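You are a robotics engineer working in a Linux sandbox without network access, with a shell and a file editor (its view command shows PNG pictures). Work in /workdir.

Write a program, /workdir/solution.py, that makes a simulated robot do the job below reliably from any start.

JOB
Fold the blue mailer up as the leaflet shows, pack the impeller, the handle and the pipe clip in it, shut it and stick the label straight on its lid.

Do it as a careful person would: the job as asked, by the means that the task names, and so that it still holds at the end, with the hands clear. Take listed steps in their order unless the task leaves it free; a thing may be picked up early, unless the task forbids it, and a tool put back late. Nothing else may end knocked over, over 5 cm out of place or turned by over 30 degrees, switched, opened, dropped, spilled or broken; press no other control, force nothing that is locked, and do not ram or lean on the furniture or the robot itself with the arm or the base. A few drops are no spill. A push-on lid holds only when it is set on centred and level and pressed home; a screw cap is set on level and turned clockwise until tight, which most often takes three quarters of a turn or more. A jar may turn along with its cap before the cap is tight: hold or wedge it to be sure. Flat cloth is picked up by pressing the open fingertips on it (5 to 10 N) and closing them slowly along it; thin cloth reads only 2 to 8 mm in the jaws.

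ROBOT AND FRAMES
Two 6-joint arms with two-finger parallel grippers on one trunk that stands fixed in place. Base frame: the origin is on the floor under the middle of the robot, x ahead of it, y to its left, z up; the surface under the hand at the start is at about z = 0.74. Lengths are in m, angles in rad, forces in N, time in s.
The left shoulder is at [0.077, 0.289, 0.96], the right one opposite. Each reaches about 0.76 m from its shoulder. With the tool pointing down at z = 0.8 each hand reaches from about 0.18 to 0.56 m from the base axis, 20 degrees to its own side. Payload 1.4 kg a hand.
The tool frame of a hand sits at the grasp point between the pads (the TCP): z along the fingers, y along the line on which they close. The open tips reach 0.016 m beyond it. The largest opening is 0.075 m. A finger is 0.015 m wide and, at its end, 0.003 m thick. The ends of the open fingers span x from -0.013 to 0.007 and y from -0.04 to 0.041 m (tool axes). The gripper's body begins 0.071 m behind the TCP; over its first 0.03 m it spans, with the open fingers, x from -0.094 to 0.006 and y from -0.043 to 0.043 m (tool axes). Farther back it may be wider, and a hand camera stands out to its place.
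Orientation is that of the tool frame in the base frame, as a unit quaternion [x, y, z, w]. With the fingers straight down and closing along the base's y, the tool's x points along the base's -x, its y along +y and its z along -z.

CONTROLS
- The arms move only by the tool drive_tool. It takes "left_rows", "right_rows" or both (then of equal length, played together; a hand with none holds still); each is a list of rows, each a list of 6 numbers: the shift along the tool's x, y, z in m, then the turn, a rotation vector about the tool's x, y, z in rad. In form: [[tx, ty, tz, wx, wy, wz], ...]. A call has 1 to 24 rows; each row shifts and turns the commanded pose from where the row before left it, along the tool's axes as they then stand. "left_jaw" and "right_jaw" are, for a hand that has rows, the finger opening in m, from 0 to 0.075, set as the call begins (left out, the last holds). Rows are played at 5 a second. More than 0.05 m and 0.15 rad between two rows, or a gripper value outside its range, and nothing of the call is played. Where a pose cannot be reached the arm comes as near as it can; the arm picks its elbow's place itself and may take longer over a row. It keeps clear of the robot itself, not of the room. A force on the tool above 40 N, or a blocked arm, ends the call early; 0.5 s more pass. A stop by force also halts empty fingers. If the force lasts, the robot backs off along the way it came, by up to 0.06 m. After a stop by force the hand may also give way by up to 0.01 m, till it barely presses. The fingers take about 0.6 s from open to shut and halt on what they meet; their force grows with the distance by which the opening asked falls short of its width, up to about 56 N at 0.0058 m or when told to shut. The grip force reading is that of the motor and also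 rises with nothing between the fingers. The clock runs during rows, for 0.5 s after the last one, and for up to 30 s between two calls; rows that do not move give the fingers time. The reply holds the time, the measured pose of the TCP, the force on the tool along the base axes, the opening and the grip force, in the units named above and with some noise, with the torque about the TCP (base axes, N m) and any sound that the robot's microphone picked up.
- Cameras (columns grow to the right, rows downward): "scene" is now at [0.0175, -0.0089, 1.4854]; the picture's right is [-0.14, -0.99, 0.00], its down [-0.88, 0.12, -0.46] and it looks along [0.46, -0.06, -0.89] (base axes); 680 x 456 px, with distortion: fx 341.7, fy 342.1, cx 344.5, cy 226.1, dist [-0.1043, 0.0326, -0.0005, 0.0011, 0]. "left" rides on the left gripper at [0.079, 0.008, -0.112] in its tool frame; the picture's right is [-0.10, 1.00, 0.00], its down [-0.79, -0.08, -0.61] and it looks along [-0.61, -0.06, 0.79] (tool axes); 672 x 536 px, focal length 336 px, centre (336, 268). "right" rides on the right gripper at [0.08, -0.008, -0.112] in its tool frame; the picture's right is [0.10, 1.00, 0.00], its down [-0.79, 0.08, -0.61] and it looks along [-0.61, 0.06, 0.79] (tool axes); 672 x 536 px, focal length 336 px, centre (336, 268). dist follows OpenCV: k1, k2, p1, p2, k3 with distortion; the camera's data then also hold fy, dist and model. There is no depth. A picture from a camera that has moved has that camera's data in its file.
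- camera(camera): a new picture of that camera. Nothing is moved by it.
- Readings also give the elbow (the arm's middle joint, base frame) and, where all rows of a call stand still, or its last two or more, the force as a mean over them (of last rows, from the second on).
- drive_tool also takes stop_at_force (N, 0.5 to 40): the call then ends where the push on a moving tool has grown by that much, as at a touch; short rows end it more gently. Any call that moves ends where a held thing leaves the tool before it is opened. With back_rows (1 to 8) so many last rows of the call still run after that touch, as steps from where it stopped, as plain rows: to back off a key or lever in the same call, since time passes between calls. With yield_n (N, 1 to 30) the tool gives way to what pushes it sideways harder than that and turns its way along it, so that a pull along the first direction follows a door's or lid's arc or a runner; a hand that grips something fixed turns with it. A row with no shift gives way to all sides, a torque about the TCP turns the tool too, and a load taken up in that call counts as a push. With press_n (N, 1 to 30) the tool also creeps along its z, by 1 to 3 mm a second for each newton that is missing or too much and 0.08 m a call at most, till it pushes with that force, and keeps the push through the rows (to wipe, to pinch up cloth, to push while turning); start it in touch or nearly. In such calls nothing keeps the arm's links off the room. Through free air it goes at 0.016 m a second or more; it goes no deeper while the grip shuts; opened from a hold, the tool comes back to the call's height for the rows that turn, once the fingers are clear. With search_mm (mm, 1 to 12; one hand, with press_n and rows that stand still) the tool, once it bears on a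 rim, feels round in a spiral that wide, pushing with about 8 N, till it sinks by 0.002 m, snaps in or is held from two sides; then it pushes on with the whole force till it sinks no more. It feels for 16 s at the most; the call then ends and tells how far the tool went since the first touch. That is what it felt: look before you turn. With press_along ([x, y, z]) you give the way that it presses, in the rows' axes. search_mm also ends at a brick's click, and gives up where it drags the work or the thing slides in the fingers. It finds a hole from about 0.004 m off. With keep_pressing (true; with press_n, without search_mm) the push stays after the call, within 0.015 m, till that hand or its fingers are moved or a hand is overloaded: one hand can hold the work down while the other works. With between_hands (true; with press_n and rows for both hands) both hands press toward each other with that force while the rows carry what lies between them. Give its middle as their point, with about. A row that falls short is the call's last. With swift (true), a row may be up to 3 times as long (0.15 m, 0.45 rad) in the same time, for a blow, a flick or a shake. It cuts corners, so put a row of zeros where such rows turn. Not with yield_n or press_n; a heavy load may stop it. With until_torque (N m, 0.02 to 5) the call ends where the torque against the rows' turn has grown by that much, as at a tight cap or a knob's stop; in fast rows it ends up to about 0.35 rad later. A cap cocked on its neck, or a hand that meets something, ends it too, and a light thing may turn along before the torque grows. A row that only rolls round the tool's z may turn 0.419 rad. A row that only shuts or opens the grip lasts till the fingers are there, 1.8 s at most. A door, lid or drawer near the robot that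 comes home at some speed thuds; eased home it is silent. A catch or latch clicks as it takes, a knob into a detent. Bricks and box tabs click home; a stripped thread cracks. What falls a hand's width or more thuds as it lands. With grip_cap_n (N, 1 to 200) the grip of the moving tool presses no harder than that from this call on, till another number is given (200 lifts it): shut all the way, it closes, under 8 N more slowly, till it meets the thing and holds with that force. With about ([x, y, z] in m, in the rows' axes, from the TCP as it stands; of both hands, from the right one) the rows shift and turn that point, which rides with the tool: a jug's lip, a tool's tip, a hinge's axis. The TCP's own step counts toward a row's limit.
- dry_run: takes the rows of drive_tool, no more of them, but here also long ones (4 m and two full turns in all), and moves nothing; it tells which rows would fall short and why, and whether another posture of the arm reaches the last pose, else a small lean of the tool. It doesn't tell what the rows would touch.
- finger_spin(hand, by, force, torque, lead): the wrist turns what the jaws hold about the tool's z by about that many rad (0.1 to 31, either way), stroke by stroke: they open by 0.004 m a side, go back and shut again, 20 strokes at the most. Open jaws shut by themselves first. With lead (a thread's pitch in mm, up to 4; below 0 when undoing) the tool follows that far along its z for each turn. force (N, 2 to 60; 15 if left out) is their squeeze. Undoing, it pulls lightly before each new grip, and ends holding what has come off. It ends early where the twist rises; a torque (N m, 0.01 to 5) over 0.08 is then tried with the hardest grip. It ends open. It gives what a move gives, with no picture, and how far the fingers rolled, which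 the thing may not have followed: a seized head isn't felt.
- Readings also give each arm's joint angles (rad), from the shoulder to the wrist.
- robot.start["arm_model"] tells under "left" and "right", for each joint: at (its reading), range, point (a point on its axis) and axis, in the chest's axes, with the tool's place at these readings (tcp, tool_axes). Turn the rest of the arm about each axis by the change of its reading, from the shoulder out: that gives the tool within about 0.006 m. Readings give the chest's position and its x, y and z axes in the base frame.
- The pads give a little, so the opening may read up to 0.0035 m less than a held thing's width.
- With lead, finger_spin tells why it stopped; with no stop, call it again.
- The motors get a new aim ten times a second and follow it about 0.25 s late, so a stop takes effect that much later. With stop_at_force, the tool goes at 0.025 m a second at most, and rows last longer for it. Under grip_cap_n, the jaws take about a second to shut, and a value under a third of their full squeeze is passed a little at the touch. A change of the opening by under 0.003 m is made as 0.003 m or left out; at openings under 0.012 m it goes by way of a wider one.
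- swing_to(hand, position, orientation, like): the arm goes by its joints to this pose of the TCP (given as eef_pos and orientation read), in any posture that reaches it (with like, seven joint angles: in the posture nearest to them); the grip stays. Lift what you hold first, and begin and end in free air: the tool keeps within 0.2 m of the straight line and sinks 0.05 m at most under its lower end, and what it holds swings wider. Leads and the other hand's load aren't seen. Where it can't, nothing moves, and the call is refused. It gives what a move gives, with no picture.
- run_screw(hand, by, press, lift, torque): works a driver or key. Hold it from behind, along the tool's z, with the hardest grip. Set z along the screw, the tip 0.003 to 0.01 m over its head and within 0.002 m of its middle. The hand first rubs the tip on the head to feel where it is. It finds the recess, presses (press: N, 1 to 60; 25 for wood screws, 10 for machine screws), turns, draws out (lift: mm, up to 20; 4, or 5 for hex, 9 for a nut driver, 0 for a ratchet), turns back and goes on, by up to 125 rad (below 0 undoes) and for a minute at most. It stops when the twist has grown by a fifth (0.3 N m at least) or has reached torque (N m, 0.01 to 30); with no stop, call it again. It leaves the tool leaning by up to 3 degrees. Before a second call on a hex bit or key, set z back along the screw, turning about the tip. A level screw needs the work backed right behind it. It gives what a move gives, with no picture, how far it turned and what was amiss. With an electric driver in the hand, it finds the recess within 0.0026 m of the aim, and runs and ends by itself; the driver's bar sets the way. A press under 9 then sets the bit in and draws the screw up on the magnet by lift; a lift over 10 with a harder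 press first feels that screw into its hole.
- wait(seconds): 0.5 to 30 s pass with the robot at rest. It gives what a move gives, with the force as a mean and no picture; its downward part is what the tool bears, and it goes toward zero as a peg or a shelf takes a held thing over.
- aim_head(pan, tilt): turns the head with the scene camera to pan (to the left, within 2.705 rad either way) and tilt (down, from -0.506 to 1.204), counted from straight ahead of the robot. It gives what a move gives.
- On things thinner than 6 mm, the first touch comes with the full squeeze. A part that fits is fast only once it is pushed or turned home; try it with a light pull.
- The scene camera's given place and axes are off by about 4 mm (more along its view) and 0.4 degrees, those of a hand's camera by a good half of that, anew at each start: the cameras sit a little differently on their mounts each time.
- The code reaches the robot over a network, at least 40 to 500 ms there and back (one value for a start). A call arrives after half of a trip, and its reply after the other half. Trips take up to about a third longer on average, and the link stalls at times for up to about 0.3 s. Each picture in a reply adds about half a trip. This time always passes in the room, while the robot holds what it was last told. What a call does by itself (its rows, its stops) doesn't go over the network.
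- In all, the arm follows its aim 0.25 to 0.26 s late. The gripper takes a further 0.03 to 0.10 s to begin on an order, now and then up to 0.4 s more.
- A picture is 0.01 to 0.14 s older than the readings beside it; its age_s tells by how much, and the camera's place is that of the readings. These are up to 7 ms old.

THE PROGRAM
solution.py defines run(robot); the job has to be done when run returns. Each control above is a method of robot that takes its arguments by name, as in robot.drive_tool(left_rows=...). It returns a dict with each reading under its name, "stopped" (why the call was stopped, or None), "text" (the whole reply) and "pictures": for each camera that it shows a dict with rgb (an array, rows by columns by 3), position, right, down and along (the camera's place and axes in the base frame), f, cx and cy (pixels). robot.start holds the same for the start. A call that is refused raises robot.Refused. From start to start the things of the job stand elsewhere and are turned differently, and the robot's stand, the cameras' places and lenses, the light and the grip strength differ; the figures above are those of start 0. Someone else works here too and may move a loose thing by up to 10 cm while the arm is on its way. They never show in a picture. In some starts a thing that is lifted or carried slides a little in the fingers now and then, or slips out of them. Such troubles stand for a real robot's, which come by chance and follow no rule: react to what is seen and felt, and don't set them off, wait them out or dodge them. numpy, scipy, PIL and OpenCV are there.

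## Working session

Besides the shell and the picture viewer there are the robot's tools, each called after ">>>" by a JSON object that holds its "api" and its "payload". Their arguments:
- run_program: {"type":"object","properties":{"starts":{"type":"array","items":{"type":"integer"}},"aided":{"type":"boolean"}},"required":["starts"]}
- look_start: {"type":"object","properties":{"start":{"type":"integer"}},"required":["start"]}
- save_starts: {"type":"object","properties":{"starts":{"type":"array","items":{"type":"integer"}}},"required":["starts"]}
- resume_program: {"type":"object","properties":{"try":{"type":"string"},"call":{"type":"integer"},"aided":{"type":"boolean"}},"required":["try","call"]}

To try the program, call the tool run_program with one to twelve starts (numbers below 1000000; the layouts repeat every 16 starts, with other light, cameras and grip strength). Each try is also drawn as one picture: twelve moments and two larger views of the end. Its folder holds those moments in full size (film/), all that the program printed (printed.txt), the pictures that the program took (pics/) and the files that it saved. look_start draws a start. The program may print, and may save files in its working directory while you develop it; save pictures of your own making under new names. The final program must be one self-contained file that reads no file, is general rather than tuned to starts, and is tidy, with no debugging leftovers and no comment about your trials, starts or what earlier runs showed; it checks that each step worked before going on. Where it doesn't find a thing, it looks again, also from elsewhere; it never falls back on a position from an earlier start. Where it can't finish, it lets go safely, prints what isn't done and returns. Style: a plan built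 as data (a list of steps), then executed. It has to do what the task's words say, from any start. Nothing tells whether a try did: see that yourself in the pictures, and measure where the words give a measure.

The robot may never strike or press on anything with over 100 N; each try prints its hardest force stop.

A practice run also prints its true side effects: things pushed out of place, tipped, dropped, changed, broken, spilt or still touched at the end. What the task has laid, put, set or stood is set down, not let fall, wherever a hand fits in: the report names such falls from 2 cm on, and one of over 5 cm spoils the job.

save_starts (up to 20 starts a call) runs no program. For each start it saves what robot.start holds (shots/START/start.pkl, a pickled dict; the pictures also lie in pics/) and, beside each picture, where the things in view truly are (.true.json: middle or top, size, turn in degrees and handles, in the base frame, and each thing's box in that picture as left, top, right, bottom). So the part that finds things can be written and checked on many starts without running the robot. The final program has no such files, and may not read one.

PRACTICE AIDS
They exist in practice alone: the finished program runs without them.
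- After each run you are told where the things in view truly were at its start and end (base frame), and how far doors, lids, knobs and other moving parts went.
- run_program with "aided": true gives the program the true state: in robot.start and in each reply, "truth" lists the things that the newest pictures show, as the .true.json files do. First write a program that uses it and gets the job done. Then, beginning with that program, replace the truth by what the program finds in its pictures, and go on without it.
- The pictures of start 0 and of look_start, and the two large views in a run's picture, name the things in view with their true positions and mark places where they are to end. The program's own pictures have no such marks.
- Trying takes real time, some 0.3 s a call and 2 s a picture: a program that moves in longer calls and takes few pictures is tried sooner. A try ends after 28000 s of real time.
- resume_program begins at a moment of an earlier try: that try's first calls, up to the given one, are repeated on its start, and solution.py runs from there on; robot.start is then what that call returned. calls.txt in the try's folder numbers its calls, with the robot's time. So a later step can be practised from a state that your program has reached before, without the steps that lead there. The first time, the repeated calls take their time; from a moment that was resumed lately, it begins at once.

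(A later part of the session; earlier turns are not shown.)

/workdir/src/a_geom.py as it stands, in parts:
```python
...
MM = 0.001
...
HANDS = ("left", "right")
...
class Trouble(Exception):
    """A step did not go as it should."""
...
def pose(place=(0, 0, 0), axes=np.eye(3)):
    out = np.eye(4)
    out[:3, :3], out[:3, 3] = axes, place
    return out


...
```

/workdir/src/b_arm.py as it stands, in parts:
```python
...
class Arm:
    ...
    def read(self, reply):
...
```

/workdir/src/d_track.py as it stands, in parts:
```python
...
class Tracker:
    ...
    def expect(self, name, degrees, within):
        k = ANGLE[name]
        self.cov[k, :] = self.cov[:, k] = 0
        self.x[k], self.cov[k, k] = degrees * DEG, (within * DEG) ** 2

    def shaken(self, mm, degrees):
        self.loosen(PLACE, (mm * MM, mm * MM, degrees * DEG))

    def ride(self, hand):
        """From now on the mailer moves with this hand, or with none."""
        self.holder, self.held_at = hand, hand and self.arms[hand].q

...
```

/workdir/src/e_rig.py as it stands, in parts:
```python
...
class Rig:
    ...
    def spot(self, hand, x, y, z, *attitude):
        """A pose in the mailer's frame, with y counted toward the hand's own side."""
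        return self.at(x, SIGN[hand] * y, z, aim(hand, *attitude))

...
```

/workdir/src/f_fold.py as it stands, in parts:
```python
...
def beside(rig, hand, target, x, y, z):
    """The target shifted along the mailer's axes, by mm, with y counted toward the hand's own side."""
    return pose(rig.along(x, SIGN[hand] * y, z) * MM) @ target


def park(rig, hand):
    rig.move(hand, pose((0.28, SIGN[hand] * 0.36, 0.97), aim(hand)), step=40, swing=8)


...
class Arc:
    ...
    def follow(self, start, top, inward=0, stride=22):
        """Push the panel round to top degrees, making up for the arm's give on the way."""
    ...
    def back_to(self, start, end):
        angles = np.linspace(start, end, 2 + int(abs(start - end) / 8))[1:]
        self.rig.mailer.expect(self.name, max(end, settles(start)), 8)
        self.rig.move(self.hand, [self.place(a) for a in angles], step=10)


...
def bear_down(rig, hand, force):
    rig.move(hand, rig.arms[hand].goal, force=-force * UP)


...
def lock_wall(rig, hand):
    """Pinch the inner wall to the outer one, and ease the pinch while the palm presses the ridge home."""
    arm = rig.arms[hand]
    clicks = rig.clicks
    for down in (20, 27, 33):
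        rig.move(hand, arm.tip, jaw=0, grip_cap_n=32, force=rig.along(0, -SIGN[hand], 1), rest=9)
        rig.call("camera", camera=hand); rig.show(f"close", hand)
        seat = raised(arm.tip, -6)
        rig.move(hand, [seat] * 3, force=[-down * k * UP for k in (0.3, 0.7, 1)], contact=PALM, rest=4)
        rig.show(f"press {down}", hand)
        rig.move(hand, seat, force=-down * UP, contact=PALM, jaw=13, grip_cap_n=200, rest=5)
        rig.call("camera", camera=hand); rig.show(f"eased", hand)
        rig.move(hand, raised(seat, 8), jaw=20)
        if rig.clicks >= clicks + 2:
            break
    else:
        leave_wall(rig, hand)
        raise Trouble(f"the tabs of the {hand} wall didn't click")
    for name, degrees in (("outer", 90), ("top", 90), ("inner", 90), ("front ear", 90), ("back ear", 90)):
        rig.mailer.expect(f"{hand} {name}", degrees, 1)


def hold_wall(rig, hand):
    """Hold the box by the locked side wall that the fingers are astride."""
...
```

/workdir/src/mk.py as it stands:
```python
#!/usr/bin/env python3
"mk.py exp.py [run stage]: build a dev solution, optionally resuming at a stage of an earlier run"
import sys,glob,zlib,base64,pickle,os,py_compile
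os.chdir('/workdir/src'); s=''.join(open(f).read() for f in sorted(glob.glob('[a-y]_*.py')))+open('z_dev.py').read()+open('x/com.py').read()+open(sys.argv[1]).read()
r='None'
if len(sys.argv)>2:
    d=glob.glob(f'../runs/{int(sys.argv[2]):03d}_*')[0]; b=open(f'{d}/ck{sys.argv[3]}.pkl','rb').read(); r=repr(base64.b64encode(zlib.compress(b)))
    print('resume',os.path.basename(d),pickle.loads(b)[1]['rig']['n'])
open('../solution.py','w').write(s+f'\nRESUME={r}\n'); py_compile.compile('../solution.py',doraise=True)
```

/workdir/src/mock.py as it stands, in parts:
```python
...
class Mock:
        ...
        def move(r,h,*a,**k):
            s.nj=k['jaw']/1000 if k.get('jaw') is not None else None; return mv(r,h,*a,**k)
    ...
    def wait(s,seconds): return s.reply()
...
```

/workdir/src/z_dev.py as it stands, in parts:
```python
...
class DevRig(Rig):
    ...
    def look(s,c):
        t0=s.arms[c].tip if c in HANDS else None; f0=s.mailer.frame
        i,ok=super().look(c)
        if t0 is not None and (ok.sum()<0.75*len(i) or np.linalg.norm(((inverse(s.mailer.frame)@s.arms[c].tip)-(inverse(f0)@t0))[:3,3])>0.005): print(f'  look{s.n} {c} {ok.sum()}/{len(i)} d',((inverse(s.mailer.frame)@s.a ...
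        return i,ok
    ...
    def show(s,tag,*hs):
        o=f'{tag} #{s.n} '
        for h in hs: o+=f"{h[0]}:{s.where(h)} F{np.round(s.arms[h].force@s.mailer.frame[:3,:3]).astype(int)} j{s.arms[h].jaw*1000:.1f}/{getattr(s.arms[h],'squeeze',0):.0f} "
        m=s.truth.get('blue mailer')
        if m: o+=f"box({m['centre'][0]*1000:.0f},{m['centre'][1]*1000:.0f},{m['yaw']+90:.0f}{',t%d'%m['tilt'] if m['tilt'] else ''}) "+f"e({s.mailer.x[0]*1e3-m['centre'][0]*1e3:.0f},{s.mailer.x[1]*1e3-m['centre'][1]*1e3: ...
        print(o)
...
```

```bash
cd /workdir/src; cat h_shut.py; cat mock.py; cat sh.py; cat x/x4.py; cat ../dev/g2.py
```

```text
# ---------------------------------------------------------------- shutting

RIDGE = 71


def hold_ridge(rig, hand):
    hold(rig, hand, -32, 85, (0, 22, 35), force=11, z=RIDGE)


def fold_tuck(rig, hand):
    """Swing the tuck flap level in a pinch, then push it on toward the lid with the upper finger."""
    s = SIGN[hand]
    grip = pose(np.array([270, s * 48, 0]) * MM, about("y", 90) @ aim(hand, 90, 55))

    def place(tuck, lid, back=0):
        return rig.mailer.posed("tuck", tuck, lid) @ grip @ pose((0, 0, -back * MM))

    def now(back):
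        return place(rig.mailer.angle("tuck"), rig.mailer.angle("lid"), back)

    rig.move(hand, [now(110), now(55)], jaw=40, settle=1)
    rig.look(hand)
    rig.move(hand, now(0), step=10, settle=1)
    rig.move(hand, now(0), jaw=0, rest=5)
    rig.move(hand, [place(a, -a / 20) for a in range(10, 93, 9)], force=-UP, swing=5)
    rig.call("camera", camera=hand); rig.show("level", hand)
    rig.mailer.expect("lid", 0, 4)
    arc = Arc(rig, hand, "tuck", 272, s * 48, 3, (inverse(rig.mailer.frame) @ rig.arms[hand].goal)[:3, :3])
    arc.bias = -UP * 20 * MM
    rig.move(hand, arc.place(100), jaw=40, step=6, force=arc.push(100))
    rig.call("camera", camera=hand); rig.show("open", hand)
    reached = arc.follow(100, 148, stride=16)
    rig.wait(5)
    arc.back_to(reached, 72)
    rig.move(hand, arc.place(72) @ pose((0, 0, -0.07)))
    rig.move(hand, rig.spot(hand, 0, 170, 200, 45, 20, 20))
    rig.mailer.expect("lid", 0, 6)
    rig.measure("tuck", settles(reached), 20, 115, hand, "scene")


def fold_wing(rig, hand):
    """Swing a lid wing under the tuck flap, until it rests square to the lid."""
    def attitude(b):
        return np.interp(b, [30, 110], [0, -25]), np.interp(b, [30, 110], [14, 0]), 66

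    arc = Arc(rig, hand, hand + " wing", 184, SIGN[hand] * 119, 6, attitude)
    top, kept = 154, rig.mailer.angle(arc.name)
    for _ in range(3):
        start = min(60, kept - 18)
        rig.move(hand, [beside(rig, hand, arc.place(start), 0, out, up) for out, up in ((70, 40), (48, 12))], jaw=0, settle=1)
        rig.look(hand)
        rig.move(hand, arc.place(start), step=10, settle=1)
        reached = arc.follow(start, top)
        rig.wait(6)
        arc.back_to(reached, 65)
        rig.move(hand, [arc.place(50, 30), rig.spot(hand, -10, 125, 215, 90, 5, -15)])
        rig.mailer.shaken(2, 1)
        rig.mailer.expect("lid", rig.mailer.angle("lid"), 5)
        kept = rig.measure(arc.name, settles(reached), -12, 110, hand, "scene")
        if kept is None:
            kept = settles(reached)
        if kept > 88.5:
            return
        top = min(168, reached + (92 - kept) / 0.8)
    raise Trouble(f"the {arc.name} springs back to {kept:.0f} degrees")


def roof(rig, hand, lid, tuck, reach, pitch):
    """The pose and the opening that have one fingertip reach mm down the tuck flap and the other on the lid."""
    near = carry(rig.mailer.posed("tuck", tuck, lid), np.array([234.3 + reach, 0, -1.5]) * MM)
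    across = rig.along(cos(pitch), 0, sin(pitch))
    face = rig.mailer.posed("lid", lid)
    jaw = min(0.072, ((face[:3, 3] - near) @ face[:3, 2] - 1.5 * MM) / (across @ face[:3, 2]))
    return pose(near + across * jaw / 2, rig.mailer.frame[:3, :3] @ aim(hand, 90, 8, -pitch)), jaw / MM


def shut_lid(rig, hand):
    """With a finger on the lid and one on the tuck flap, lead the flap in behind the front wall."""
    arm, lid, tuck = rig.arms[hand], rig.mailer.angle("lid"), rig.mailer.angle("tuck")
    over = raised(roof(rig, hand, lid, tuck, 52, 0)[0], 8)
    rig.move(hand, [beside(rig, hand, over, 0, 60, 40), raised(over, 25)], jaw=70, settle=1)
    rig.look(hand)
    rig.move(hand, raised(roof(rig, hand, rig.mailer.angle("lid"), rig.mailer.angle("tuck"), 52, 0)[0], 5), settle=1)
    shift = np.zeros(3)
    for lid, tuck, reach, pitch, spare in ((6, 108, 46, 0, 14), (12, 120, 45, 0, 3), (24, 120, 45, 0, 0), (36, 120, 45, 8, 0),
                                          (48, 120, 44, 16, 0), (58, 119, 40, 22, 0), (67, 116, 34, 27, 0)):
        target, jaw = roof(rig, hand, lid, tuck, reach, pitch)
        rig.move(hand, pose(shift) @ target, step=5, swing=4, jaw=jaw + spare, force=rig.along(-cos(lid), 0, -2))
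        shift = np.clip(shift + 0.6 * (target - arm.tip)[:3, 3], -0.02, 0.02)
        rig.call("camera", camera=hand); rig.show(f"roof {lid} {tuck} {jaw:.0f} {shift*1e3}", hand)
    for lid in (69, 78, 86, 92, 95):
        far = carry(rig.mailer.posed("lid", lid), np.array([124.5 + 76, 0, -1.5]) * MM)
        target = pose(far - rig.along(cos(22), 0, sin(22)) * 0.036, rig.mailer.frame[:3, :3] @ aim(hand, 90, 8, -22))
        rig.move(hand, pose(shift) @ target, step=5, swing=4, jaw=72, force=-3 * UP)
        shift = np.clip(shift + 0.6 * (target - arm.tip)[:3, 3], -0.02, 0.02)
        rig.call("camera", camera=hand); rig.show(f"down {lid} {shift*1e3}", hand)
    rig.wait(8)
    rig.move(hand, [raised(arm.tip, 20), raised(arm.tip, 90)], step=8)
    rig.mailer.expect("tuck", 90, 4)
    rig.measure("lid", 86, 20, 95, hand, "scene")
"kinematic stand-in for the robot: catches exceptions, unreachable poses and keep-clear hits. usage: mock.py start"
import sys,os,pickle,json,glob,io,contextlib
sys.path[:0]=['/workdir','/workdir/dev']; os.chdir('/workdir/dev'); import geo
os.makedirs('/tmp/mock',exist_ok=True); os.chdir('/tmp/mock')
import solution as S, numpy as np
import g2; os.chdir('/tmp/mock')
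S.Tracker.surprise=lambda t,v:(-1,0,0)
S.Tracker.find=lambda t,v,n,lo,hi:(t.expect(n,t.angle(n),0.5),99)[1]
class Mock:
    class Refused(Exception): pass
    def __init__(s,n):
        s.start=pickle.load(open(f'/workdir/shots/{n}/start.pkl','rb')); t={}
        for f in glob.glob(f'/workdir/shots/{n}/pics/*.true.json'):
            j=json.load(open(f)); t.update({x['name']:x for x in(j if isinstance(j,list) else j['things'])})
        s.start['truth']=list(t.values()); s.said=set()
        s.X={h:S.inverse(S.Arm(h,s.start).chain(S.Arm(h,s.start).q)[0])@S.View(h,s.start['pictures'][h]).told for h in S.HANDS}
    def attach(s,rig):
        s.rig=rig; rig.seed=False; s.q={h:a.q for h,a in rig.arms.items()}; s.jaw={h:a.jaw for h,a in rig.arms.items()}
        cm=S.Arm.commands
        def commands(arm,path,forces,*x):
            q=arm.wanted; out=cm(arm,path,forces,*x); o=rig.arms[S.OTHER[arm.hand]]; B=geo.full(o.hand,o.goal,o.wanted,o.jaw)
            for M,qc in list(zip(path,out))[::2]+[(path[-1],out[-1])]:
                C=geo.full(arm.hand,arm.chain(qc)[0]@S.TIP,qc,arm.jaw); Bc=geo.full(o.hand,o.chain(o.sent)[0]@S.TIP,o.sent,o.jaw)
                q=arm.solve(M,q); M0=M; M=arm.chain(q+arm.offset)[0]@S.TIP; bent=np.linalg.norm(S.turn_of(M0[:3,:3].T@M[:3,:3]))/S.DEG; A=geo.full(arm.hand,M,q,arm.jaw); l=geo.hand(arm.hand,arm.jaw)[1]; n=len(l)
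                fr=rig.mailer.poses; hc=g2.handclear(arm.hand,M,s.jaw[arm.hand] if s.nj is None else s.nj,fr); hc.pop('plate'); hc.pop('table'); hc.update({'L'+k:d.min() for k,d in g2.pd(fr,A[n:]).items()})
                for k,v,lim in(*[(k,v,0.003) for k,v in hc.items()],('cplate',geo.plate(C[:n,:3]).min(),0.010),('clink',(geo.plate(C[n:,:3])-C[n:,3]).min(),0.018),('carm',geo.armarm(C[::2],Bc[::2]),0.015),('plate',geo.plate(A[:n,:3]).min(),0.008),('arm',geo.armarm(A[::2],B[::2]),0.015),('table',A[:n][l>1,2].min()-0.74,0.008),('bent',-bent/1000,-0.001)):
                    if v<lim: s.warn(rig,arm.hand,k,v,M)
            return out
        S.Arm.commands=commands; mv=S.Rig.move
        def move(r,h,*a,**k):
            s.nj=k['jaw']/1000 if k.get('jaw') is not None else None; return mv(r,h,*a,**k)
        S.Rig.move=move
    nj=None; W={}
    def warn(s,rig,h,k,v,M):
        key=(rig.stage,h,k); p=S.carry(S.inverse(rig.mailer.frame),M[:3,3])*1e3; w=s.W.setdefault(key,[9,None,rig.n,rig.n]); w[3]=rig.n
        if v<w[0]: w[:2]=v,p
    def reply(s):
        r=dict(stopped=None,text='',t=0)
        for h,a in s.rig.arms.items():
            q=np.zeros(7); q[S.JOINTS]=s.q[h]; r.update({h+'_joint angles':q,h+'_eef_pos':a.chain(s.q[h])[0][:3,3],h+'_force':[0,0,0],h+'_gripper_width':s.jaw[h],h+'_grasp_force':0})
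        return r
    def drive_tool(s,**k):
        for h in S.HANDS:
            if h+'_rows' in k:
                R=np.array(k[h+'_rows']); assert len(R)<=24 and np.linalg.norm(R[:,:3],axis=1).max()<0.05 and np.linalg.norm(R[:,3:],axis=1).max()<0.15
                s.q[h]=s.rig.arms[h].wanted; s.jaw[h]=k.get(h+'_jaw',s.jaw[h])
        r=s.reply()
        if abs(k.get('left_jaw',0)-0.013)<1e-9 or abs(k.get('right_jaw',0)-0.013)<1e-9: r['text']='heard: click, click'
        return r
    def wait(s,seconds): return s.reply()
    def aim_head(s,pan,tilt): return s.reply()
    def camera(s,camera):
        p=dict(s.start['pictures'][camera]); p['rgb']=p['rgb']*0+120
        if camera in S.HANDS:
            M=s.rig.arms[camera].chain(s.q[camera])[0]@s.X[camera]; p.update(position=M[:3,3],right=M[:3,0],down=M[:3,1],along=M[:3,2])
        return dict(stopped=None,text='',pictures={camera:p})
o=io.StringIO()
with contextlib.redirect_stdout(o): S.run(Mock(int(sys.argv[1])))
for l in o.getvalue().split('\n'):
    if l.startswith('EXC') or len(sys.argv)>2: print(l)
    elif l.startswith('=='):
        k=int(l.split()[1]); w=[f"{h[0]}:{n} {v[0]*1e3:.0f}@{v[2]}-{v[3]}({v[1][0]:.0f},{v[1][1]:.0f},{v[1][2]:.0f})" for (st,h,n),v in Mock.W.items() if st==k and(len(sys.argv)<2 or os.environ.get('ALL') or n in('cplate','clink','carm','plate','arm','bent','table','feeder'))]
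        print(l.split(' t=')[0][:50],*w)
#!/usr/bin/env python3
"sh.py run cols scale n...: montage of looks with the model's outline as it was before (red) and after (green) a refit"
import sys,glob,pickle,cv2,numpy as np
sys.path.insert(0,'/workdir'); import solution as S
d=glob.glob(f'/workdir/runs/{int(sys.argv[1]):03d}_*')[0]; cols=int(sys.argv[2]); sc=float(sys.argv[3]); ims=[]
for n in sys.argv[4:]:
    plain=n.endswith('p'); n=int(n.rstrip('p')); c,pic,st,fresh=pickle.load(open(f'{d}/look{n:03d}.pkl','rb')); k=S.restore(st).mailer
    v=S.View(c,pic); k.prepare(v); im=cv2.resize(np.asarray(pic['rgb'])[:,:,::-1],None,fx=sc,fy=sc,interpolation=cv2.INTER_AREA if sc<1 else cv2.INTER_CUBIC)
    if not plain:
        for p in k.outline(v)[2]: cv2.circle(im,tuple(map(int,(p+0.5)*sc)),0,(0,0,255),-1)
        k.update(v)
        for p in k.outline(v)[2]: cv2.circle(im,tuple(map(int,(p+0.5)*sc)),1,(0,255,0),-1)
    if c!='scene': im=im[::-1,::-1].copy()
    elif 0: pass
    cv2.putText(im,f'{n} {c}',(3,14),0,0.5,(0,255,255),1); ims.append(im)
H=max(i.shape[0] for i in ims);W=max(i.shape[1] for i in ims)
g=np.zeros((H*((len(ims)+cols-1)//cols),W*cols,3),np.uint8)
for k,i in enumerate(ims): g[k//cols*H:k//cols*H+i.shape[0],k%cols*W:k%cols*W+i.shape[1]]=i
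cv2.imwrite('/tmp/m.png',g)
DEV=[(init,),(slide,0.33,0.02,0),(hold,'right',140,10,(60,30,0)),(prise_wing,'left'),(let_go,'right',40),(hold,'right',22,22,(90,12,-34),20),(lift_back,'left'),(raise_back,'left'),(slide,0.42,0.075,0,((-15,125),(-15,-125))),(raise_front,'right'),(hold_front,'right'),(fold_ear,'left','back'),(fold_ear,'left','front'),(right_back,'left'),(curl_wall,'left'),(wipe_wall,'left',WIPE),(lock_wall,'left'),(stop,)]
"clearance checks in the terms of solution.py"
import sys,os; sys.path[:0]=['/workdir','/workdir/dev']; os.chdir('/workdir/dev')
import geo,numpy as np,cv2,solution as S
from solution import aim,pose,about,sin,cos
def P(x,y,z,R): return pose(np.array([x,y,z])/1000,R)
def F(x=0.35,y=0.02,yaw=0): return pose((x,y,0.74),about('z',yaw))
def save(d): cv2.imwrite('/tmp/m.png',np.hstack(d))
check=geo.check
import itertools
ARM={h:S.Arm(h,geo.S0) for h in S.HANDS}
def pd(fr,Pw,skip=()):
    "min distance of points to each convex panel (approx outside corners)"
    o={}
    for n,M in fr.items():
        if n in skip: continue
        p=S.PANELS[n]; Q=(Pw[:,:3]-M[:3,3])@M[:3,:3]; e=np.maximum((Q@p.normals.T-p.reach).max(1),0)
        o[n]=(np.hypot(e,Q[:,2])-0.0015-(Pw[:,3] if Pw.shape[1]>3 else 0))
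    return o
NAME={''.join(w[0] for w in n.split()) if ' ' in n else n:n for n in S.CREASES}
def frames(Fm,ang):
    a={NAME[k]:v for k,v in ang.items()}
    return S.panel_poses(Fm,[a.get(n,0)*S.DEG for n in S.CREASES])
def iks(h,M,q=None):
    a=ARM[h]; d=M[:2,3]-[0.06,0.3*S.SIGN[h]]
    for q0 in([] if q is None else [q])+[np.array([-np.arctan2(d[1],d[0]),0.5,1.5,1.0,1.57,r]) for r in(0,1.4,-1.4)]:
        r=solve(a,M,q0)
        if r is not None: return r
def solve(a,target,q):
    w=np.array([1,1,1,.2,.2,.2]); last=9
    for k in range(25):
        m,jac=a.jacobian(q,S.TIP); miss=w*np.r_[target[:3,3]-m[:3,3],cv2.Rodrigues(target[:3,:3]@m[:3,:3].T)[0].ravel()]; e=np.linalg.norm(miss)
        if e<3e-4: return q
        if k>5 and e>0.93*last: return None
        last=e; jac=w[:,None]*jac; st=np.linalg.solve(jac.T@jac+1e-4*np.eye(6),jac.T@miss)
        q=np.clip(q+st*min(1,0.6/np.abs(st).max()),*(a.limits+[0.03,-0.03]).T)
def handclear(h,M,jaw,fr,extra=None):
    Pw,l=geo.cloud(h,M,jaw); Q=Pw[l>0]; ll=l[l>0]; out={'plate':geo.plate(Pw).min()-0.012,'table':Pw[l>1,2].min()-0.743}
    dep=((M[:3,3]-Q)@M[:3,2]); k=np.where(ll==1,np.clip(0.07/np.maximum(dep,0.02),1,3),1)
    for n,d in pd(fr,Q).items(): out[n]=(d*k).min()
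    if TIPS[0]: Z=Pw[l==0]; Z=Z[(M[:3,3]-Z)@M[:3,2]>0.007]; out['tip']=min(d.min() for d in pd(fr,Z).values())*6+0.006
    c=S.carry(M,np.array([-0.03,0,-0.09]))
    if (S.first_hit(fr,c,Q[ll>1][::3])<1).any() or any((S.first_hit(fr,S.carry(M,np.array([0,sg*jaw/2,0.0])),Q[(ll==1)&(sg*((Q-M[:3,3])@M[:3,1])>0)][::2])<1).any() for sg in(1,-1)): out['cross']=-0.02
    if extra: out['x']=extra(Pw)
    return out
def body(h,M,jaw,q=None):
    q=iks(h,M,q); return (None,None) if q is None else (q,geo.full(h,M,q,jaw))
FORCE=[0]; TIPS=[0]
def score(h,Fm,samples,R,others=None,floor=-1,extra=None):
    worst=(1,''); Ms=[Fm@P(*s[0],R) for s in samples]; frs=[s[3] for s in samples]
    for M,s,fr in zip(Ms,samples,frs):
        worst=min(worst,*[(v,k) for k,v in handclear(h,M,s[2]/1000,fr,extra).items()])
        if worst[0]<floor: return worst
    q=None
    for i,(M,s,fr) in enumerate(zip(Ms,samples,frs)):
        q=iks(h,M,q)
        if q is None: return(-1,'ik')
        L=geo.links(h,q); worst=min(worst,(geo.margin(h,q)/10-0.003,'joint'),(geo.plate(L[:,:3]).min()-0.045,'lplate'),*[(d.min(),'L'+n) for n,d in pd(fr,L).items()])
        if FORCE[0]:
            a=ARM[h]; qc=q+a.jacobian(q,S.TIP)[1][:3].T@np.array([0,0,-FORCE[0]])/S.STIFFNESS; C=geo.full(h,a.chain(qc)[0]@S.TIP,qc,s[2]/1000)
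            worst=min(worst,((geo.plate(C[:,:3])-C[:,3]).min()-0.013,'cplate'))
        if others is not None:
            A=geo.full(h,M,q,s[2]/1000)
            for B in others: worst=min(worst,(geo.armarm(A[::2],B[::2])-0.015,'arm'))
        if worst[0]<floor: return worst
    return worst
def best(h,Fms,samples,others=None,H=range(-90,181,22),L=range(-30,71,14),Sd=range(-70,81,15),top=4,tag='',extra=None):
    "samples: (xyz, angles, jaw); others: list of (pose in mailer frame, jaw mm) of the other hand"
    Fms=Fms if isinstance(Fms,list) else [Fms]
    pre=[]
    for Fm in Fms:
        ob=None
        if others:
            ob=[body(S.OTHER[h],Fm@M,j/1000)[1] for M,j in others]
            if any(b is None for b in ob): print(tag,'other hand unreachable'); return
        pre.append((Fm,[(*s,frames(Fm,s[1])) for s in samples],ob))
    def sc(o,floor):
        w=(1,'')
        for Fm,ss,ob in pre:
            w=min(w,score(h,Fm,ss,aim(h,*o),ob,floor,extra))
            if w[0]<floor: break
        return w
    res=[]; floor=-0.012
    G=list(itertools.product(H,L,Sd)); np.random.default_rng(0).shuffle(G)
    for o in G:
        w=sc(o,floor)
        if w[0]>=floor: res.append((w,tuple(o))); res.sort(reverse=True); floor=max(floor,res[min(len(res)-1,25)][0][0] if len(res)>25 else -1)
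    out=[]
    for w,o in res:
        if any(np.linalg.norm(S.turn_of(aim(h,*o).T@aim(h,*p)))<0.6 for _,p in out): continue
        for st in(8,4):
            for _ in range(6):
                c=[tuple(np.add(o,st*sg*np.eye(3,dtype=int)[k])) for k in range(3) for sg in(1,-1)]
                c=[p for p in c if min(H)<=p[0]<=max(H) and min(L)<=p[1]<=max(L) and min(Sd)<=p[2]<=max(Sd)]
                w2,o2=max((sc(p,w[0]),p) for p in c)
                if w2[0]<=w[0]+1e-4: break
                w,o=w2,o2
        out.append((w,o))
        if len(out)>=top: break
    print(tag,' | '.join(f'{tuple(map(int,o))} {w[0]*1e3:.0f} {w[1]}' for w,o in sorted(out,reverse=True)),flush=True)
def rate(h,Fm,samples,o,others=None):
    ob=[body(S.OTHER[h],Fm@M,j/1000)[1] for M,j in others] if others else None
    w=score(h,Fm,[(*s,frames(Fm,s[1])) for s in samples],aim(h,*o) if len(np.shape(o))==1 else o,ob); return f'{w[0]*1e3:.0f} {w[1]}'
def onback(a,r,y,off=5): return (56.5+r*cos(a)+off*sin(a),y,1.5+r*sin(a)-off*cos(a))
def onfront(a,r,y,off=4): return (-56.5-r*cos(a)-off*sin(a),y,1.5+r*sin(a)-off*cos(a))
def onear(end,side,a,r=38,z=40,off=5): return (end*(56.5+off*cos(a)-r*sin(a)),side*(85+r*cos(a)+off*sin(a)),z)
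```

```bash
cd /workdir; cat runs/075_*/printed.txt | cut -c1-220 | head -70; ls runs/075_*/ | head -80; cat dev/geo.py
```

```text
== 26 let_wall_go right @355 t=729.9
== 27 carry_box left 0.4 0.06 @357 t=735.6
carried #360 l:[28.5 86.  34.6] F[0 0 2] j8.9/33 box(422,67,-1,t3) e(-14,-1,-1) back=89 front=89 lbe=90 lfe=90 li=89 lo=90 lt=91 lw=9
== 28 let_wall_go left @360 t=741.5
== 29 hold_ridge left @362 t=748.1
  look364 left 158/213 d [-10.3  -0.2  -2. ]
hold #369 l:[-33.5 100.5  57.6] F[0 1 2] j0.0/42 box(420,64,-2) e(-7,1,-1) front=89 lbe=90 lfe=90 li=89 lo=90 lt=90 lw=9 rfe=90 rt=94
== 30 fold_tuck right @369 t=759.1
  look372 right 58/152 d [-6.4  2.   2.1]
level #377 r:[ 40.  -48.6 180.1] F[0 0 6] j2.0/54 box(418,65,-2,t10) e(-4,0,-1) front=89 lbe=90 lfe=90 li=89 lo=90 lt=90 lid=5 rt=94 tuck=87
open #379 r:[ 31.6 -48.3 159.4] F[1 0 6] j40.3/2 box(418,65,-2,t7) e(-4,0,-1) front=89 lbe=90 lfe=90 li=89 lo=90 lt=90 lid=3 rt=94 tuck=88
  arc 144 now 148 b3 shift[-11.4   0.1 -22.5] #386 r:[ 41.7 -50.  128.1] F[-2 -1  4] j40.3/2 box(419,67,-2,t10) e(-5,-2,-1) lbe=90 lfe=90 li=89 lo=90 lt=90 lid=2 ri=85 rt=94 tuck=134
  measure tuck likely 85 -> 81.1+-1.0 true ? #391 box(418,68,-2) e(-4,-1,-1) back=89 front=89 lbe=90 lfe=90 li=89 lo=90 lt=90 lw=9
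== 31 fold_wing right @391 t=811.4
  look394 right 74/115 d [-1.6  0.4 -0.7]
  arc 154 now 154 b-1 shift[-6.   2.1 -1.6] #405 r:[ 36.2 -43.7 128.7] F[-3 -2  2] j0.0/41 box(385,66,-22) e(29,0,19) back=90 front=89 lfe=90 li=89 lo=90 lt=90 lw=9 rt=94 tuck=80
  measure right wing likely 89 -> None true 1.5 #411 box(383,66,-24) e(29,0,21) back=90 front=89 lfe=90 li=89 lo=90 lt=90 lw=9 tuck=80
== 32 hold_ridge right @411 t=856.8
  look413 right 44/250 d [2.4 3.9 2.7]
hold #418 r:[ -69.4 -126.7   18.7] F[-1  0  2] j0.0/41 box(361,-26,5) e(51,92,-8) back=89 front=90 lbe=90 li=89 lo=90 lt=90 lw=9 ri=85 ro=90 rt=95
== 33 let_go left @418 t=872.6
== 34 fold_wing left @421 t=878.0
  arc 150 now 154 b-4 shift[-25.   -2.7 -23.6] #436 l:[ 23.6  45.9 121.1] F[-2  0  2] j0.0/42 box(361,-27,5) e(51,93,-8) back=89 front=90 lbe=90 li=89 lo=90 lt=90 lw=9 ri=85 ro=90 rt=94
  measure left wing likely 89 -> None true ? #442 box(361,-27,5) e(49,94,-8) back=89 front=90 lbe=90 li=89 lo=90 lt=90 ri=85 ro=90 rt=94
== 35 shut_lid left @442 t=925.3
  look445 left 7/197 d [-0.  73.7 -0.5]
  !! 446 ['left hand out of reach, approached as far as the arm can: row 5 (row 5: the arm would me
EXC Trouble('the move was cut short: out of reach') [('shut_lid', 1286), ('move', 734), ('play', 714)]
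calls.txt
ck26.pkl
ck27.pkl
ck28.pkl
ck29.pkl
ck30.pkl
ck31.pkl
ck32.pkl
ck33.pkl
ck34.pkl
ck35.pkl
film
film.png
look360.pkl
look364.pkl
look372.pkl
look391.pkl
look394.pkl
look410.pkl
look411.pkl
look413.pkl
look424.pkl
look441.pkl
look442.pkl
look445.pkl
pics
printed.txt
solution.py
"offline geometry: hand cloud, mailer panels, clearances, wireframe views"
import pickle,cv2
from kin0 import *
exec(open('lib1.py').read().split('class Arm')[0])
S0=pickle.load(open('/workdir/shots/0/start.pkl','rb')); K={h:Kin(S0['arm_model'][h]) for h in('left','right')}
def boxpts(lo,hi,d=0.012):
    g=[np.linspace(a,b,max(2,int((b-a)/d)+1)) for a,b in zip(lo,hi)]; P=np.array(np.meshgrid(*g)).reshape(3,-1).T
    return P[((P==lo)|(P==hi)).any(1)]
import functools
@functools.cache
def hand(h,jaw=0):
    "points in the tip frame, labels 0 tip end,1 finger,2 body,3 camera"
    o=[];l=[]
    for d in np.r_[0:0.02:0.004,0.02:0.072:0.008]:
        x0=max(-0.094,-0.003-1.25*d); 
        for x in np.linspace(x0,0.007,max(3,int((0.007-x0)/0.006))):
            th=0.003+0.27*d
            for y in(jaw/2,jaw/2+th):
                for s in(1,-1): o.append([x,s*y,0.016-d]); l.append(0 if d<0.022 else 1)
    B=[boxpts([-0.094,-0.043,-0.088],[0.006,0.043,-0.066])]
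    a=np.arange(16)*np.pi/8; B.append(np.array([[-0.044+0.03*np.cos(t),0.03*np.sin(t),z] for t in a for z in np.arange(-0.1,-0.16,-0.012)]))
    cy=0.008 if h=='left' else -0.008; C=boxpts([-0.021,-0.021,-0.025],[0.021,0.021,0.002])@ry(-37.7).T+[0.079,cy,-0.112]
    C=np.vstack([C,np.linspace([0.0,cy,-0.13],[0.075,cy,-0.13],8)])
    B=np.vstack(B); return np.vstack([o,B,C])-TIP,np.r_[l,[2]*len(B),[3]*len(C)]
def links(h,q):
    p,R,Pj,A=K[h].fk(q,True); o=[]
    for a,b,r in((Pj[1],Pj[2],0.04),(Pj[2],Pj[3],0.035),(Pj[3],Pj[4],0.035),(Pj[4],Pj[5],0.032)):
        o+=[[*x,r] for x in np.linspace(a,b,max(2,int(np.linalg.norm(b-a)/0.03)))]
    o+=[[*(Pj[4]+A[4]*t),0.036] for t in(-0.022,0.022)]+[[*(Pj[3]+A[3]*t),0.038] for t in(-0.03,0.03)]
    return np.array(o)
def ik(h,M,q=None):
    M=M@T(-TIP); best=None
    d=M[:2,3]-[0.06,0.3 if h=='left' else -0.3]
    for q0 in([] if q is None else [q])+[[-np.arctan2(d[1],d[0]),0.5,1.5,1.0,1.57,r] for r in(0,1.5,-1.5)]:
        q1,e=K[h].ik(M[:3,3],M[:3,:3],q0)
        if best is None or e<best[1]: best=(q1,e)
        if e<1e-4: break
    return best
def margin(h,q): return np.minimum(q-K[h].rng[:,0],K[h].rng[:,1]-q).min()
# panels: name: (parent, hinge point, hinge axis, outline mm)
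def _panels():
    o={'base':(None,None,None,[(-56.5,-88.4),(56.5,-88.4),(56.5,88.4),(-56.5,88.4)]),
    'front':('base',(-56.5,0),(0,1),[(-56.5,-85),(-56.5,85),(-124,85),(-124,10),(-116,6),(-114,0),(-116,-6),(-124,-10),(-124,-85)]),
    'back':('base',(56.5,0),(0,-1),[(56.5,-85),(124.5,-85),(124.5,85),(56.5,85)]),
    'lid':('back',(124.5,0),(0,-1),[(124.5,-77.5),(234.3,-77.5),(234.3,77.5),(124.5,77.5)]),
    'tuck':('lid',(234.3,0),(0,-1),[(234.3,-72.6),(276,-72.6),(290,-66.7),(295.8,-52.6),(295.8,52.6),(290,66.7),(276,72.6),(234.3,72.6)])}
    for s,n in((1,'L'),(-1,'R')):
        m=lambda p:[(x,s*y) for x,y in p]; ear=[(60,85),(121,85),(121,111),(106,137),(60,137)]
        o['outer'+n]=('base',(0,s*88.4),(s,0),m([(-58,88.4),(58,88.4),(58,156.5),(-58,156.5)]))
        o['top'+n]=('outer'+n,(0,s*156.5),(s,0),m([(-54,156.5),(54,156.5),(54,163.2),(-54,163.2)]))
        o['inner'+n]=('top'+n,(0,s*163.2),(s,0),m([(-53.7,163.2),(53.7,163.2),(51,228.5),(-51,228.5)]))
        o['fear'+n]=('front',(0,s*85),(s,0),m([(-x,y) for x,y in ear])); o['bear'+n]=('back',(0,s*85),(s,0),m(ear))
        o['wing'+n]=('lid',(0,s*77.5),(s,0),m([(126,77.5),(226.6,77.5),(207,135.7),(172,135.7),(153,120),(137,101)]))
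    return o
PAN=_panels()
def pframes(ang,F=np.eye(4)):
    o={}
    for n,(par,p,a,_) in PAN.items():
        if par is None: o[n]=F@T((0,0,0.0015)); continue
        p=np.array([*p,0])/1000; o[n]=o[par]@T(p,rotv(np.array([*a,0])*ang.get(n,0)*D))@T(-p)
    return o
def pdist(n,M,Pw):
    Q=(Pw-M[:3,3])@M[:3,:3]; V=np.array(PAN[n][3])/1000; E=np.roll(V,-1,0)-V; d=Q[:,None,:2]-V
    t=np.clip((d*E).sum(2)/(E*E).sum(1),0,1); e=np.linalg.norm(d-t[...,None]*E,axis=2).min(1)
    cr=((V[:,1]>Q[:,None,1])!=(V[:,1]+E[:,1]>Q[:,None,1]))&(d[...,0]<E[:,0]*d[...,1]/np.where(E[:,1]==0,1e-9,E[:,1]))
    return np.hypot(np.where(cr.sum(1)%2,0,e),Q[:,2])-0.0015
def cloud(h,M,jaw=0):
    P,l=hand(h,jaw); return P@M[:3,:3].T+M[:3,3],l
def plate(P): return np.hypot(np.maximum(P[:,0]-0.16,0),np.maximum(P[:,2]-0.848,0))
def armarm(A,B):
    from scipy.spatial.distance import cdist
    return (cdist(A[:,:3],B[:,:3])-A[:,3:]-B[:,3]).min()
def full(h,M,q,jaw=0):
    P,l=cloud(h,M,jaw); return np.vstack([np.c_[P,np.zeros(len(P))],links(h,q)])
def check(F,ang,hands,tag='',draw=None,quiet=False):
    "hands: {h:(pose in mailer frame,jaw)}"
    fr=pframes(ang,F); s=tag; A={}; worst=1
    for h,(M,jaw) in hands.items():
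        M=F@M; q,e=ik(h,M); P,l=cloud(h,M,jaw); A[h]=full(h,M,q,jaw); Lk=links(h,q)
        ds={n:min(pdist(n,fr[n],P[l>0]).min(),(pdist(n,fr[n],Lk[:,:3])-Lk[:,3]).min()) for n in PAN}
        s+=f" |{h[0]} {'IK!%.3f'%e if e>1e-3 else 'm%.2f'%margin(h,q)} pl{plate(P).min()*1e3:.0f} tb{(P[l>1,2].min()-0.74)*1e3:.0f} "+' '.join(f'{n}{d*1e3:.0f}' for n,d in ds.items() if d<0.010)
    if len(A)==2: s+=f" |aa{armarm(*A.values())*1e3:.0f}"
    if not quiet: print(s)
    if draw is not None: draw.append(view(F,fr,A,tag))
def view(F,fr,A,tag,sc=900):
    ims=[]
    for u,v in(([0,-1,0],[-1,0,0]),([0,-1,0],[0,0,-1]),([1,0,0],[0,0,-1])):
        im=np.full((380 if v[0] else 270,520,3),255,np.uint8); f=lambda P:np.int32(np.c_[(P-F[:3,3])@u*sc+260,(P-F[:3,3])@v*sc+255])
        for n,M in fr.items(): cv2.polylines(im,[f(np.c_[np.array(PAN[n][3])/1000,np.zeros(len(PAN[n][3]))]@M[:3,:3].T+M[:3,3])],True,(200,80,0),1)
        for (h,a) in A.items():
            for p,r in zip(f(a[:,:3]),a[:,3]): cv2.circle(im,tuple(map(int,p)),int(r*sc),(0,0,200) if h=='left' else (0,130,0),1)
        cv2.putText(im,tag,(3,12),0,0.45,(0,0,0),1); ims.append(im)
    return np.vstack(ims)
def Pm(x,y,z,R): return T(np.array([x,y,z])/1000,R)
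if __name__=='__main__':
    import re
    R=pickle.load(open('../runs/017_start14/res.pkl','rb')); out=[]
    for r in R:
        m=re.search(r'\(row (\d+): ([^;]*); short by ([\d.]+) m',r[-1])
        if not m or 'would meet' not in m[2]: continue
        k,s=int(m[1]),float(m[3])
        if r[0]=='plate': out.append(round(plate(cloud('right',T((0.32-0.01*(k-2)+s,-0.1,r[1]),ori(*r[2])))[0]).min()*1e3))
        else:
            M=T((r[4],-0.15+0.01*(k-2)-s,0.8),ori(*r[3])); ML=T(*K['left'].fk(r[1]))@T(TIP)
            out.append(('a',round(1e3*armarm(full('right',M,ik('right',M)[0]),full('left',ML,r[1])))))
    print([o for o in out if type(o)!=tuple]);print([o[1] for o in out if type(o)==tuple])
```

View /workdir/runs/002_start0/pics/010_right.png

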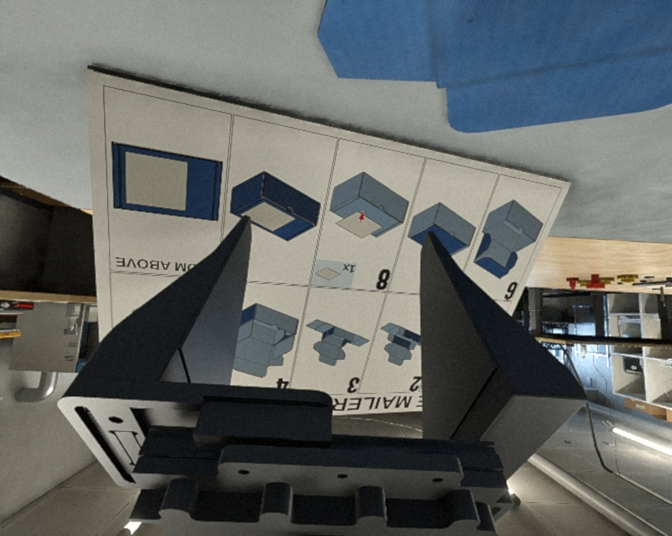

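```bash
cd /workdir/src; ./sh.py 75 2 1.0 360 364 372 391
```

```text
(no output)
```

View /tmp/m.png

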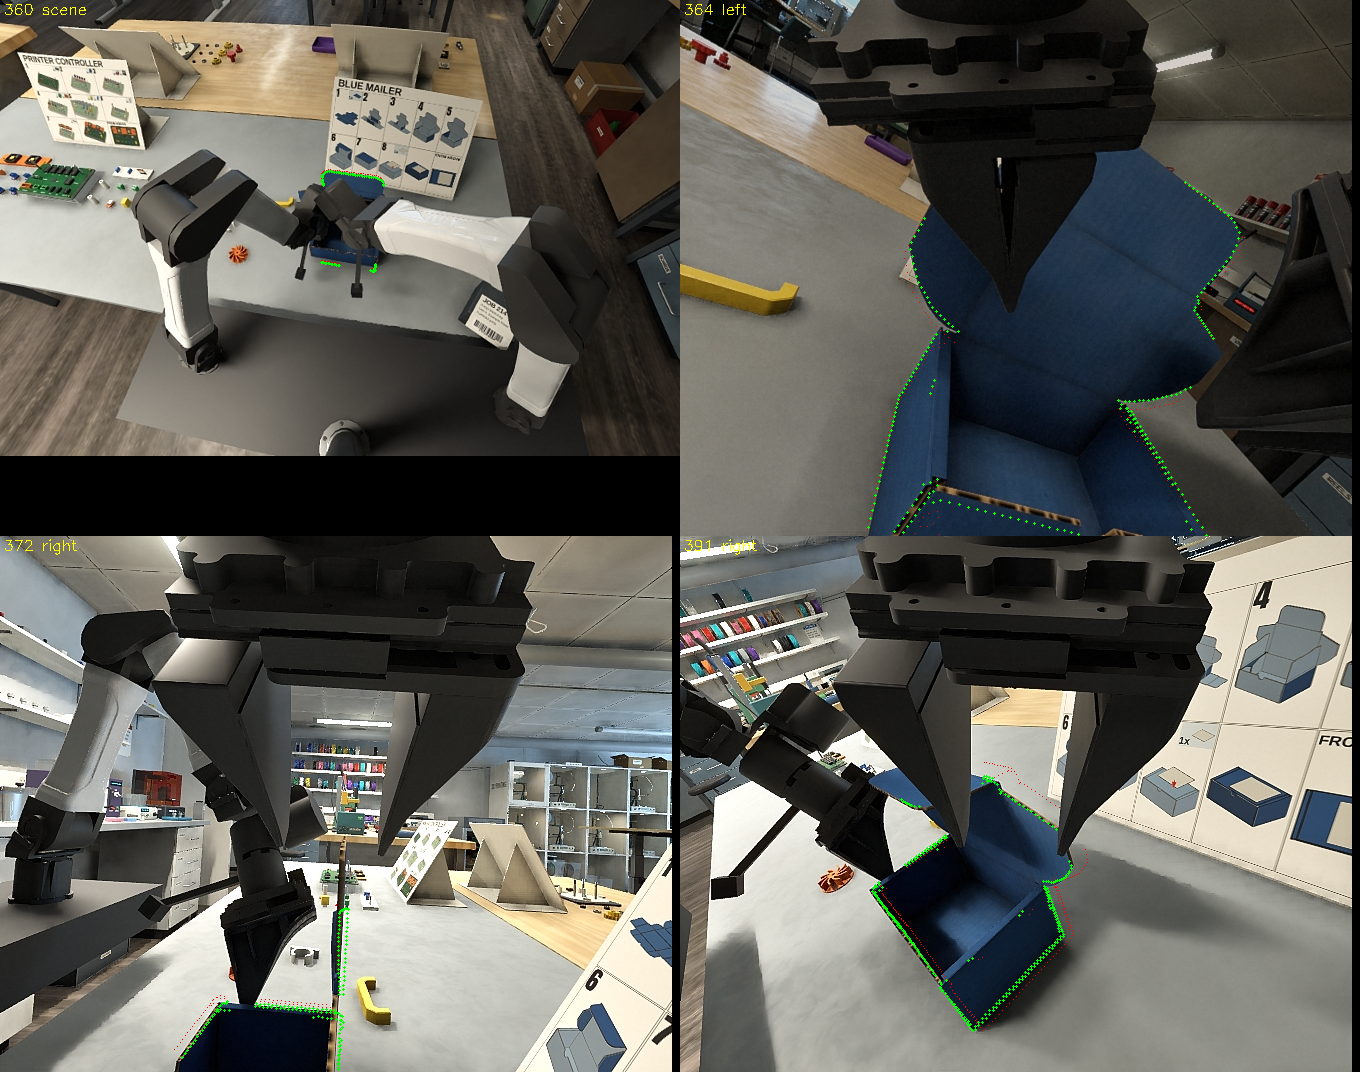

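```bash
cd /workdir/src; python3 - <<'E'
import re
s=open('h_shut.py').read()
a=s.index('RIDGE = 71'); b=s.index('def fold_tuck')
s=s[:a]+'''def grip_wall(rig, hand):
    """Hold the box by the front end of a side wall."""
    def place(up):
        return rig.spot(hand, -17 - up / 2, 85, 48 + up, 0, 42)

    arm = rig.arms[hand]
    rig.move(hand, [beside(rig, hand, place(90), 0, 40, 0), place(50)], jaw=36, settle=1)
    rig.look(hand)
    rig.move(hand, [place(30), place(0)], step=10, settle=2)
    rig.move(hand, place(0), jaw=7, rest=5)
    rig.show("wall gripped", hand)
    if arm.jaw < 8 * MM or arm.squeeze < 10:
        raise Trouble(f"the {hand} hand has missed the side wall")
    bear_down(rig, hand, 6)
    rig.mailer.shaken(2, 1)
    rig.look(hand)
    rig.mailer.ride(hand)


'''+s[b:]
s=s.replace('''arc.follow(100, 148, stride=16)
    rig.wait(5)
    arc.back_to(reached, 72)
    rig.move(hand, arc.place(72) @ pose((0, 0, -0.07)))''','''arc.follow(100, 120, stride=16)
    rig.wait(3)
    arc.back_to(reached, 55)
    rig.move(hand, arc.place(55) @ pose((0, 0, -0.07)))''')
open('h_shut.py','w').write(s)
s=open('f_fold.py').read()
s=s.replace('''        rig.mailer.expect(f"{hand} {name}", degrees, 1)
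''','''        rig.mailer.expect(f"{hand} {name}", degrees, 1)
    for name in ("front", "back"):
        rig.mailer.expect(name, 88.5, 1.5)
''')
open('f_fold.py','w').write(s)
E
cat > x/x7.py <<'E'
def fix(rig):
    for n in ('front','back'): rig.mailer.expect(n,88.5,1)
    for h in HANDS: park(rig,h)
    rig.mailer.shaken(6,2); lk(rig)
def lk(rig): rig.look('scene'); rig.show('scene')
DEV=[(stop,)]*29+[(fix,),(grip_wall,'left'),(fold_tuck,'right'),(fold_wing,'right'),(let_wall_go,'left'),(grip_wall,'right'),(fold_wing,'left'),(let_wall_go,'right'),(shut_lid,'left'),(lk,),(stop,)]
E
./mk.py x/x7.py 75 29; ALL=1 python3 mock.py 11
```

```text
resume 075_start11 362
== 29 fix @362
== 30 grip_wall left @365 l:left outer -4@368-368(-17,85,48) l:left top -2@368-368(-17,85,48) l:left inner -3@368-368(-17,85,48)
EXC Trouble('the left hand has missed the side wall') [('grip_wall', 1220)]
```

```bash
cd /workdir/src; sed -i "s/h+'_gripper_width':s.jaw\[h\],h+'_grasp_force':0/h+'_gripper_width':0.009 if abs(s.jaw[h]-0.007)<1e-6 else s.jaw[h],h+'_grasp_force':33/" mock.py; ./mk.py x/x7.py 75 29; ALL=1 python3 mock.py 11
```

```text
resume 075_start11 362
== 29 fix @362
== 30 grip_wall left @365 l:left outer -4@368-369(-17,85,48) l:left top -2@368-369(-17,85,48) l:left inner -3@368-369(-17,85,48)
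== 31 fold_tuck right @371 r:tuck 1@374-383(54,-48,215) r:cross -20@374-383(54,-48,215) r:bent -5@377-384(27,-48,144)
== 32 fold_wing right @387 r:cross -20@390-401(67,-119,129) r:right wing -3@393-401(25,-54,130)
== 33 let_wall_go left @405
== 34 grip_wall right @407 r:right outer -3@410-411(-17,-85,48) r:right top -2@410-411(-17,-85,48) r:right inner -3@410-411(-17,-85,48) r:right wing 2@410-411(-17,-85,48)
== 35 fold_wing left @413 l:cross -20@416-426(60,119,129) l:left wing -3@424-426(25,54,130)
== 36 let_wall_go right @430
== 37 shut_lid left @432 l:bent -5@432-432(39,0,235) l:cross -20@435-441(36,0,194) l:tuck -3@437-445(24,0,149)
== 38 lk @462
== 39 stop @463
```

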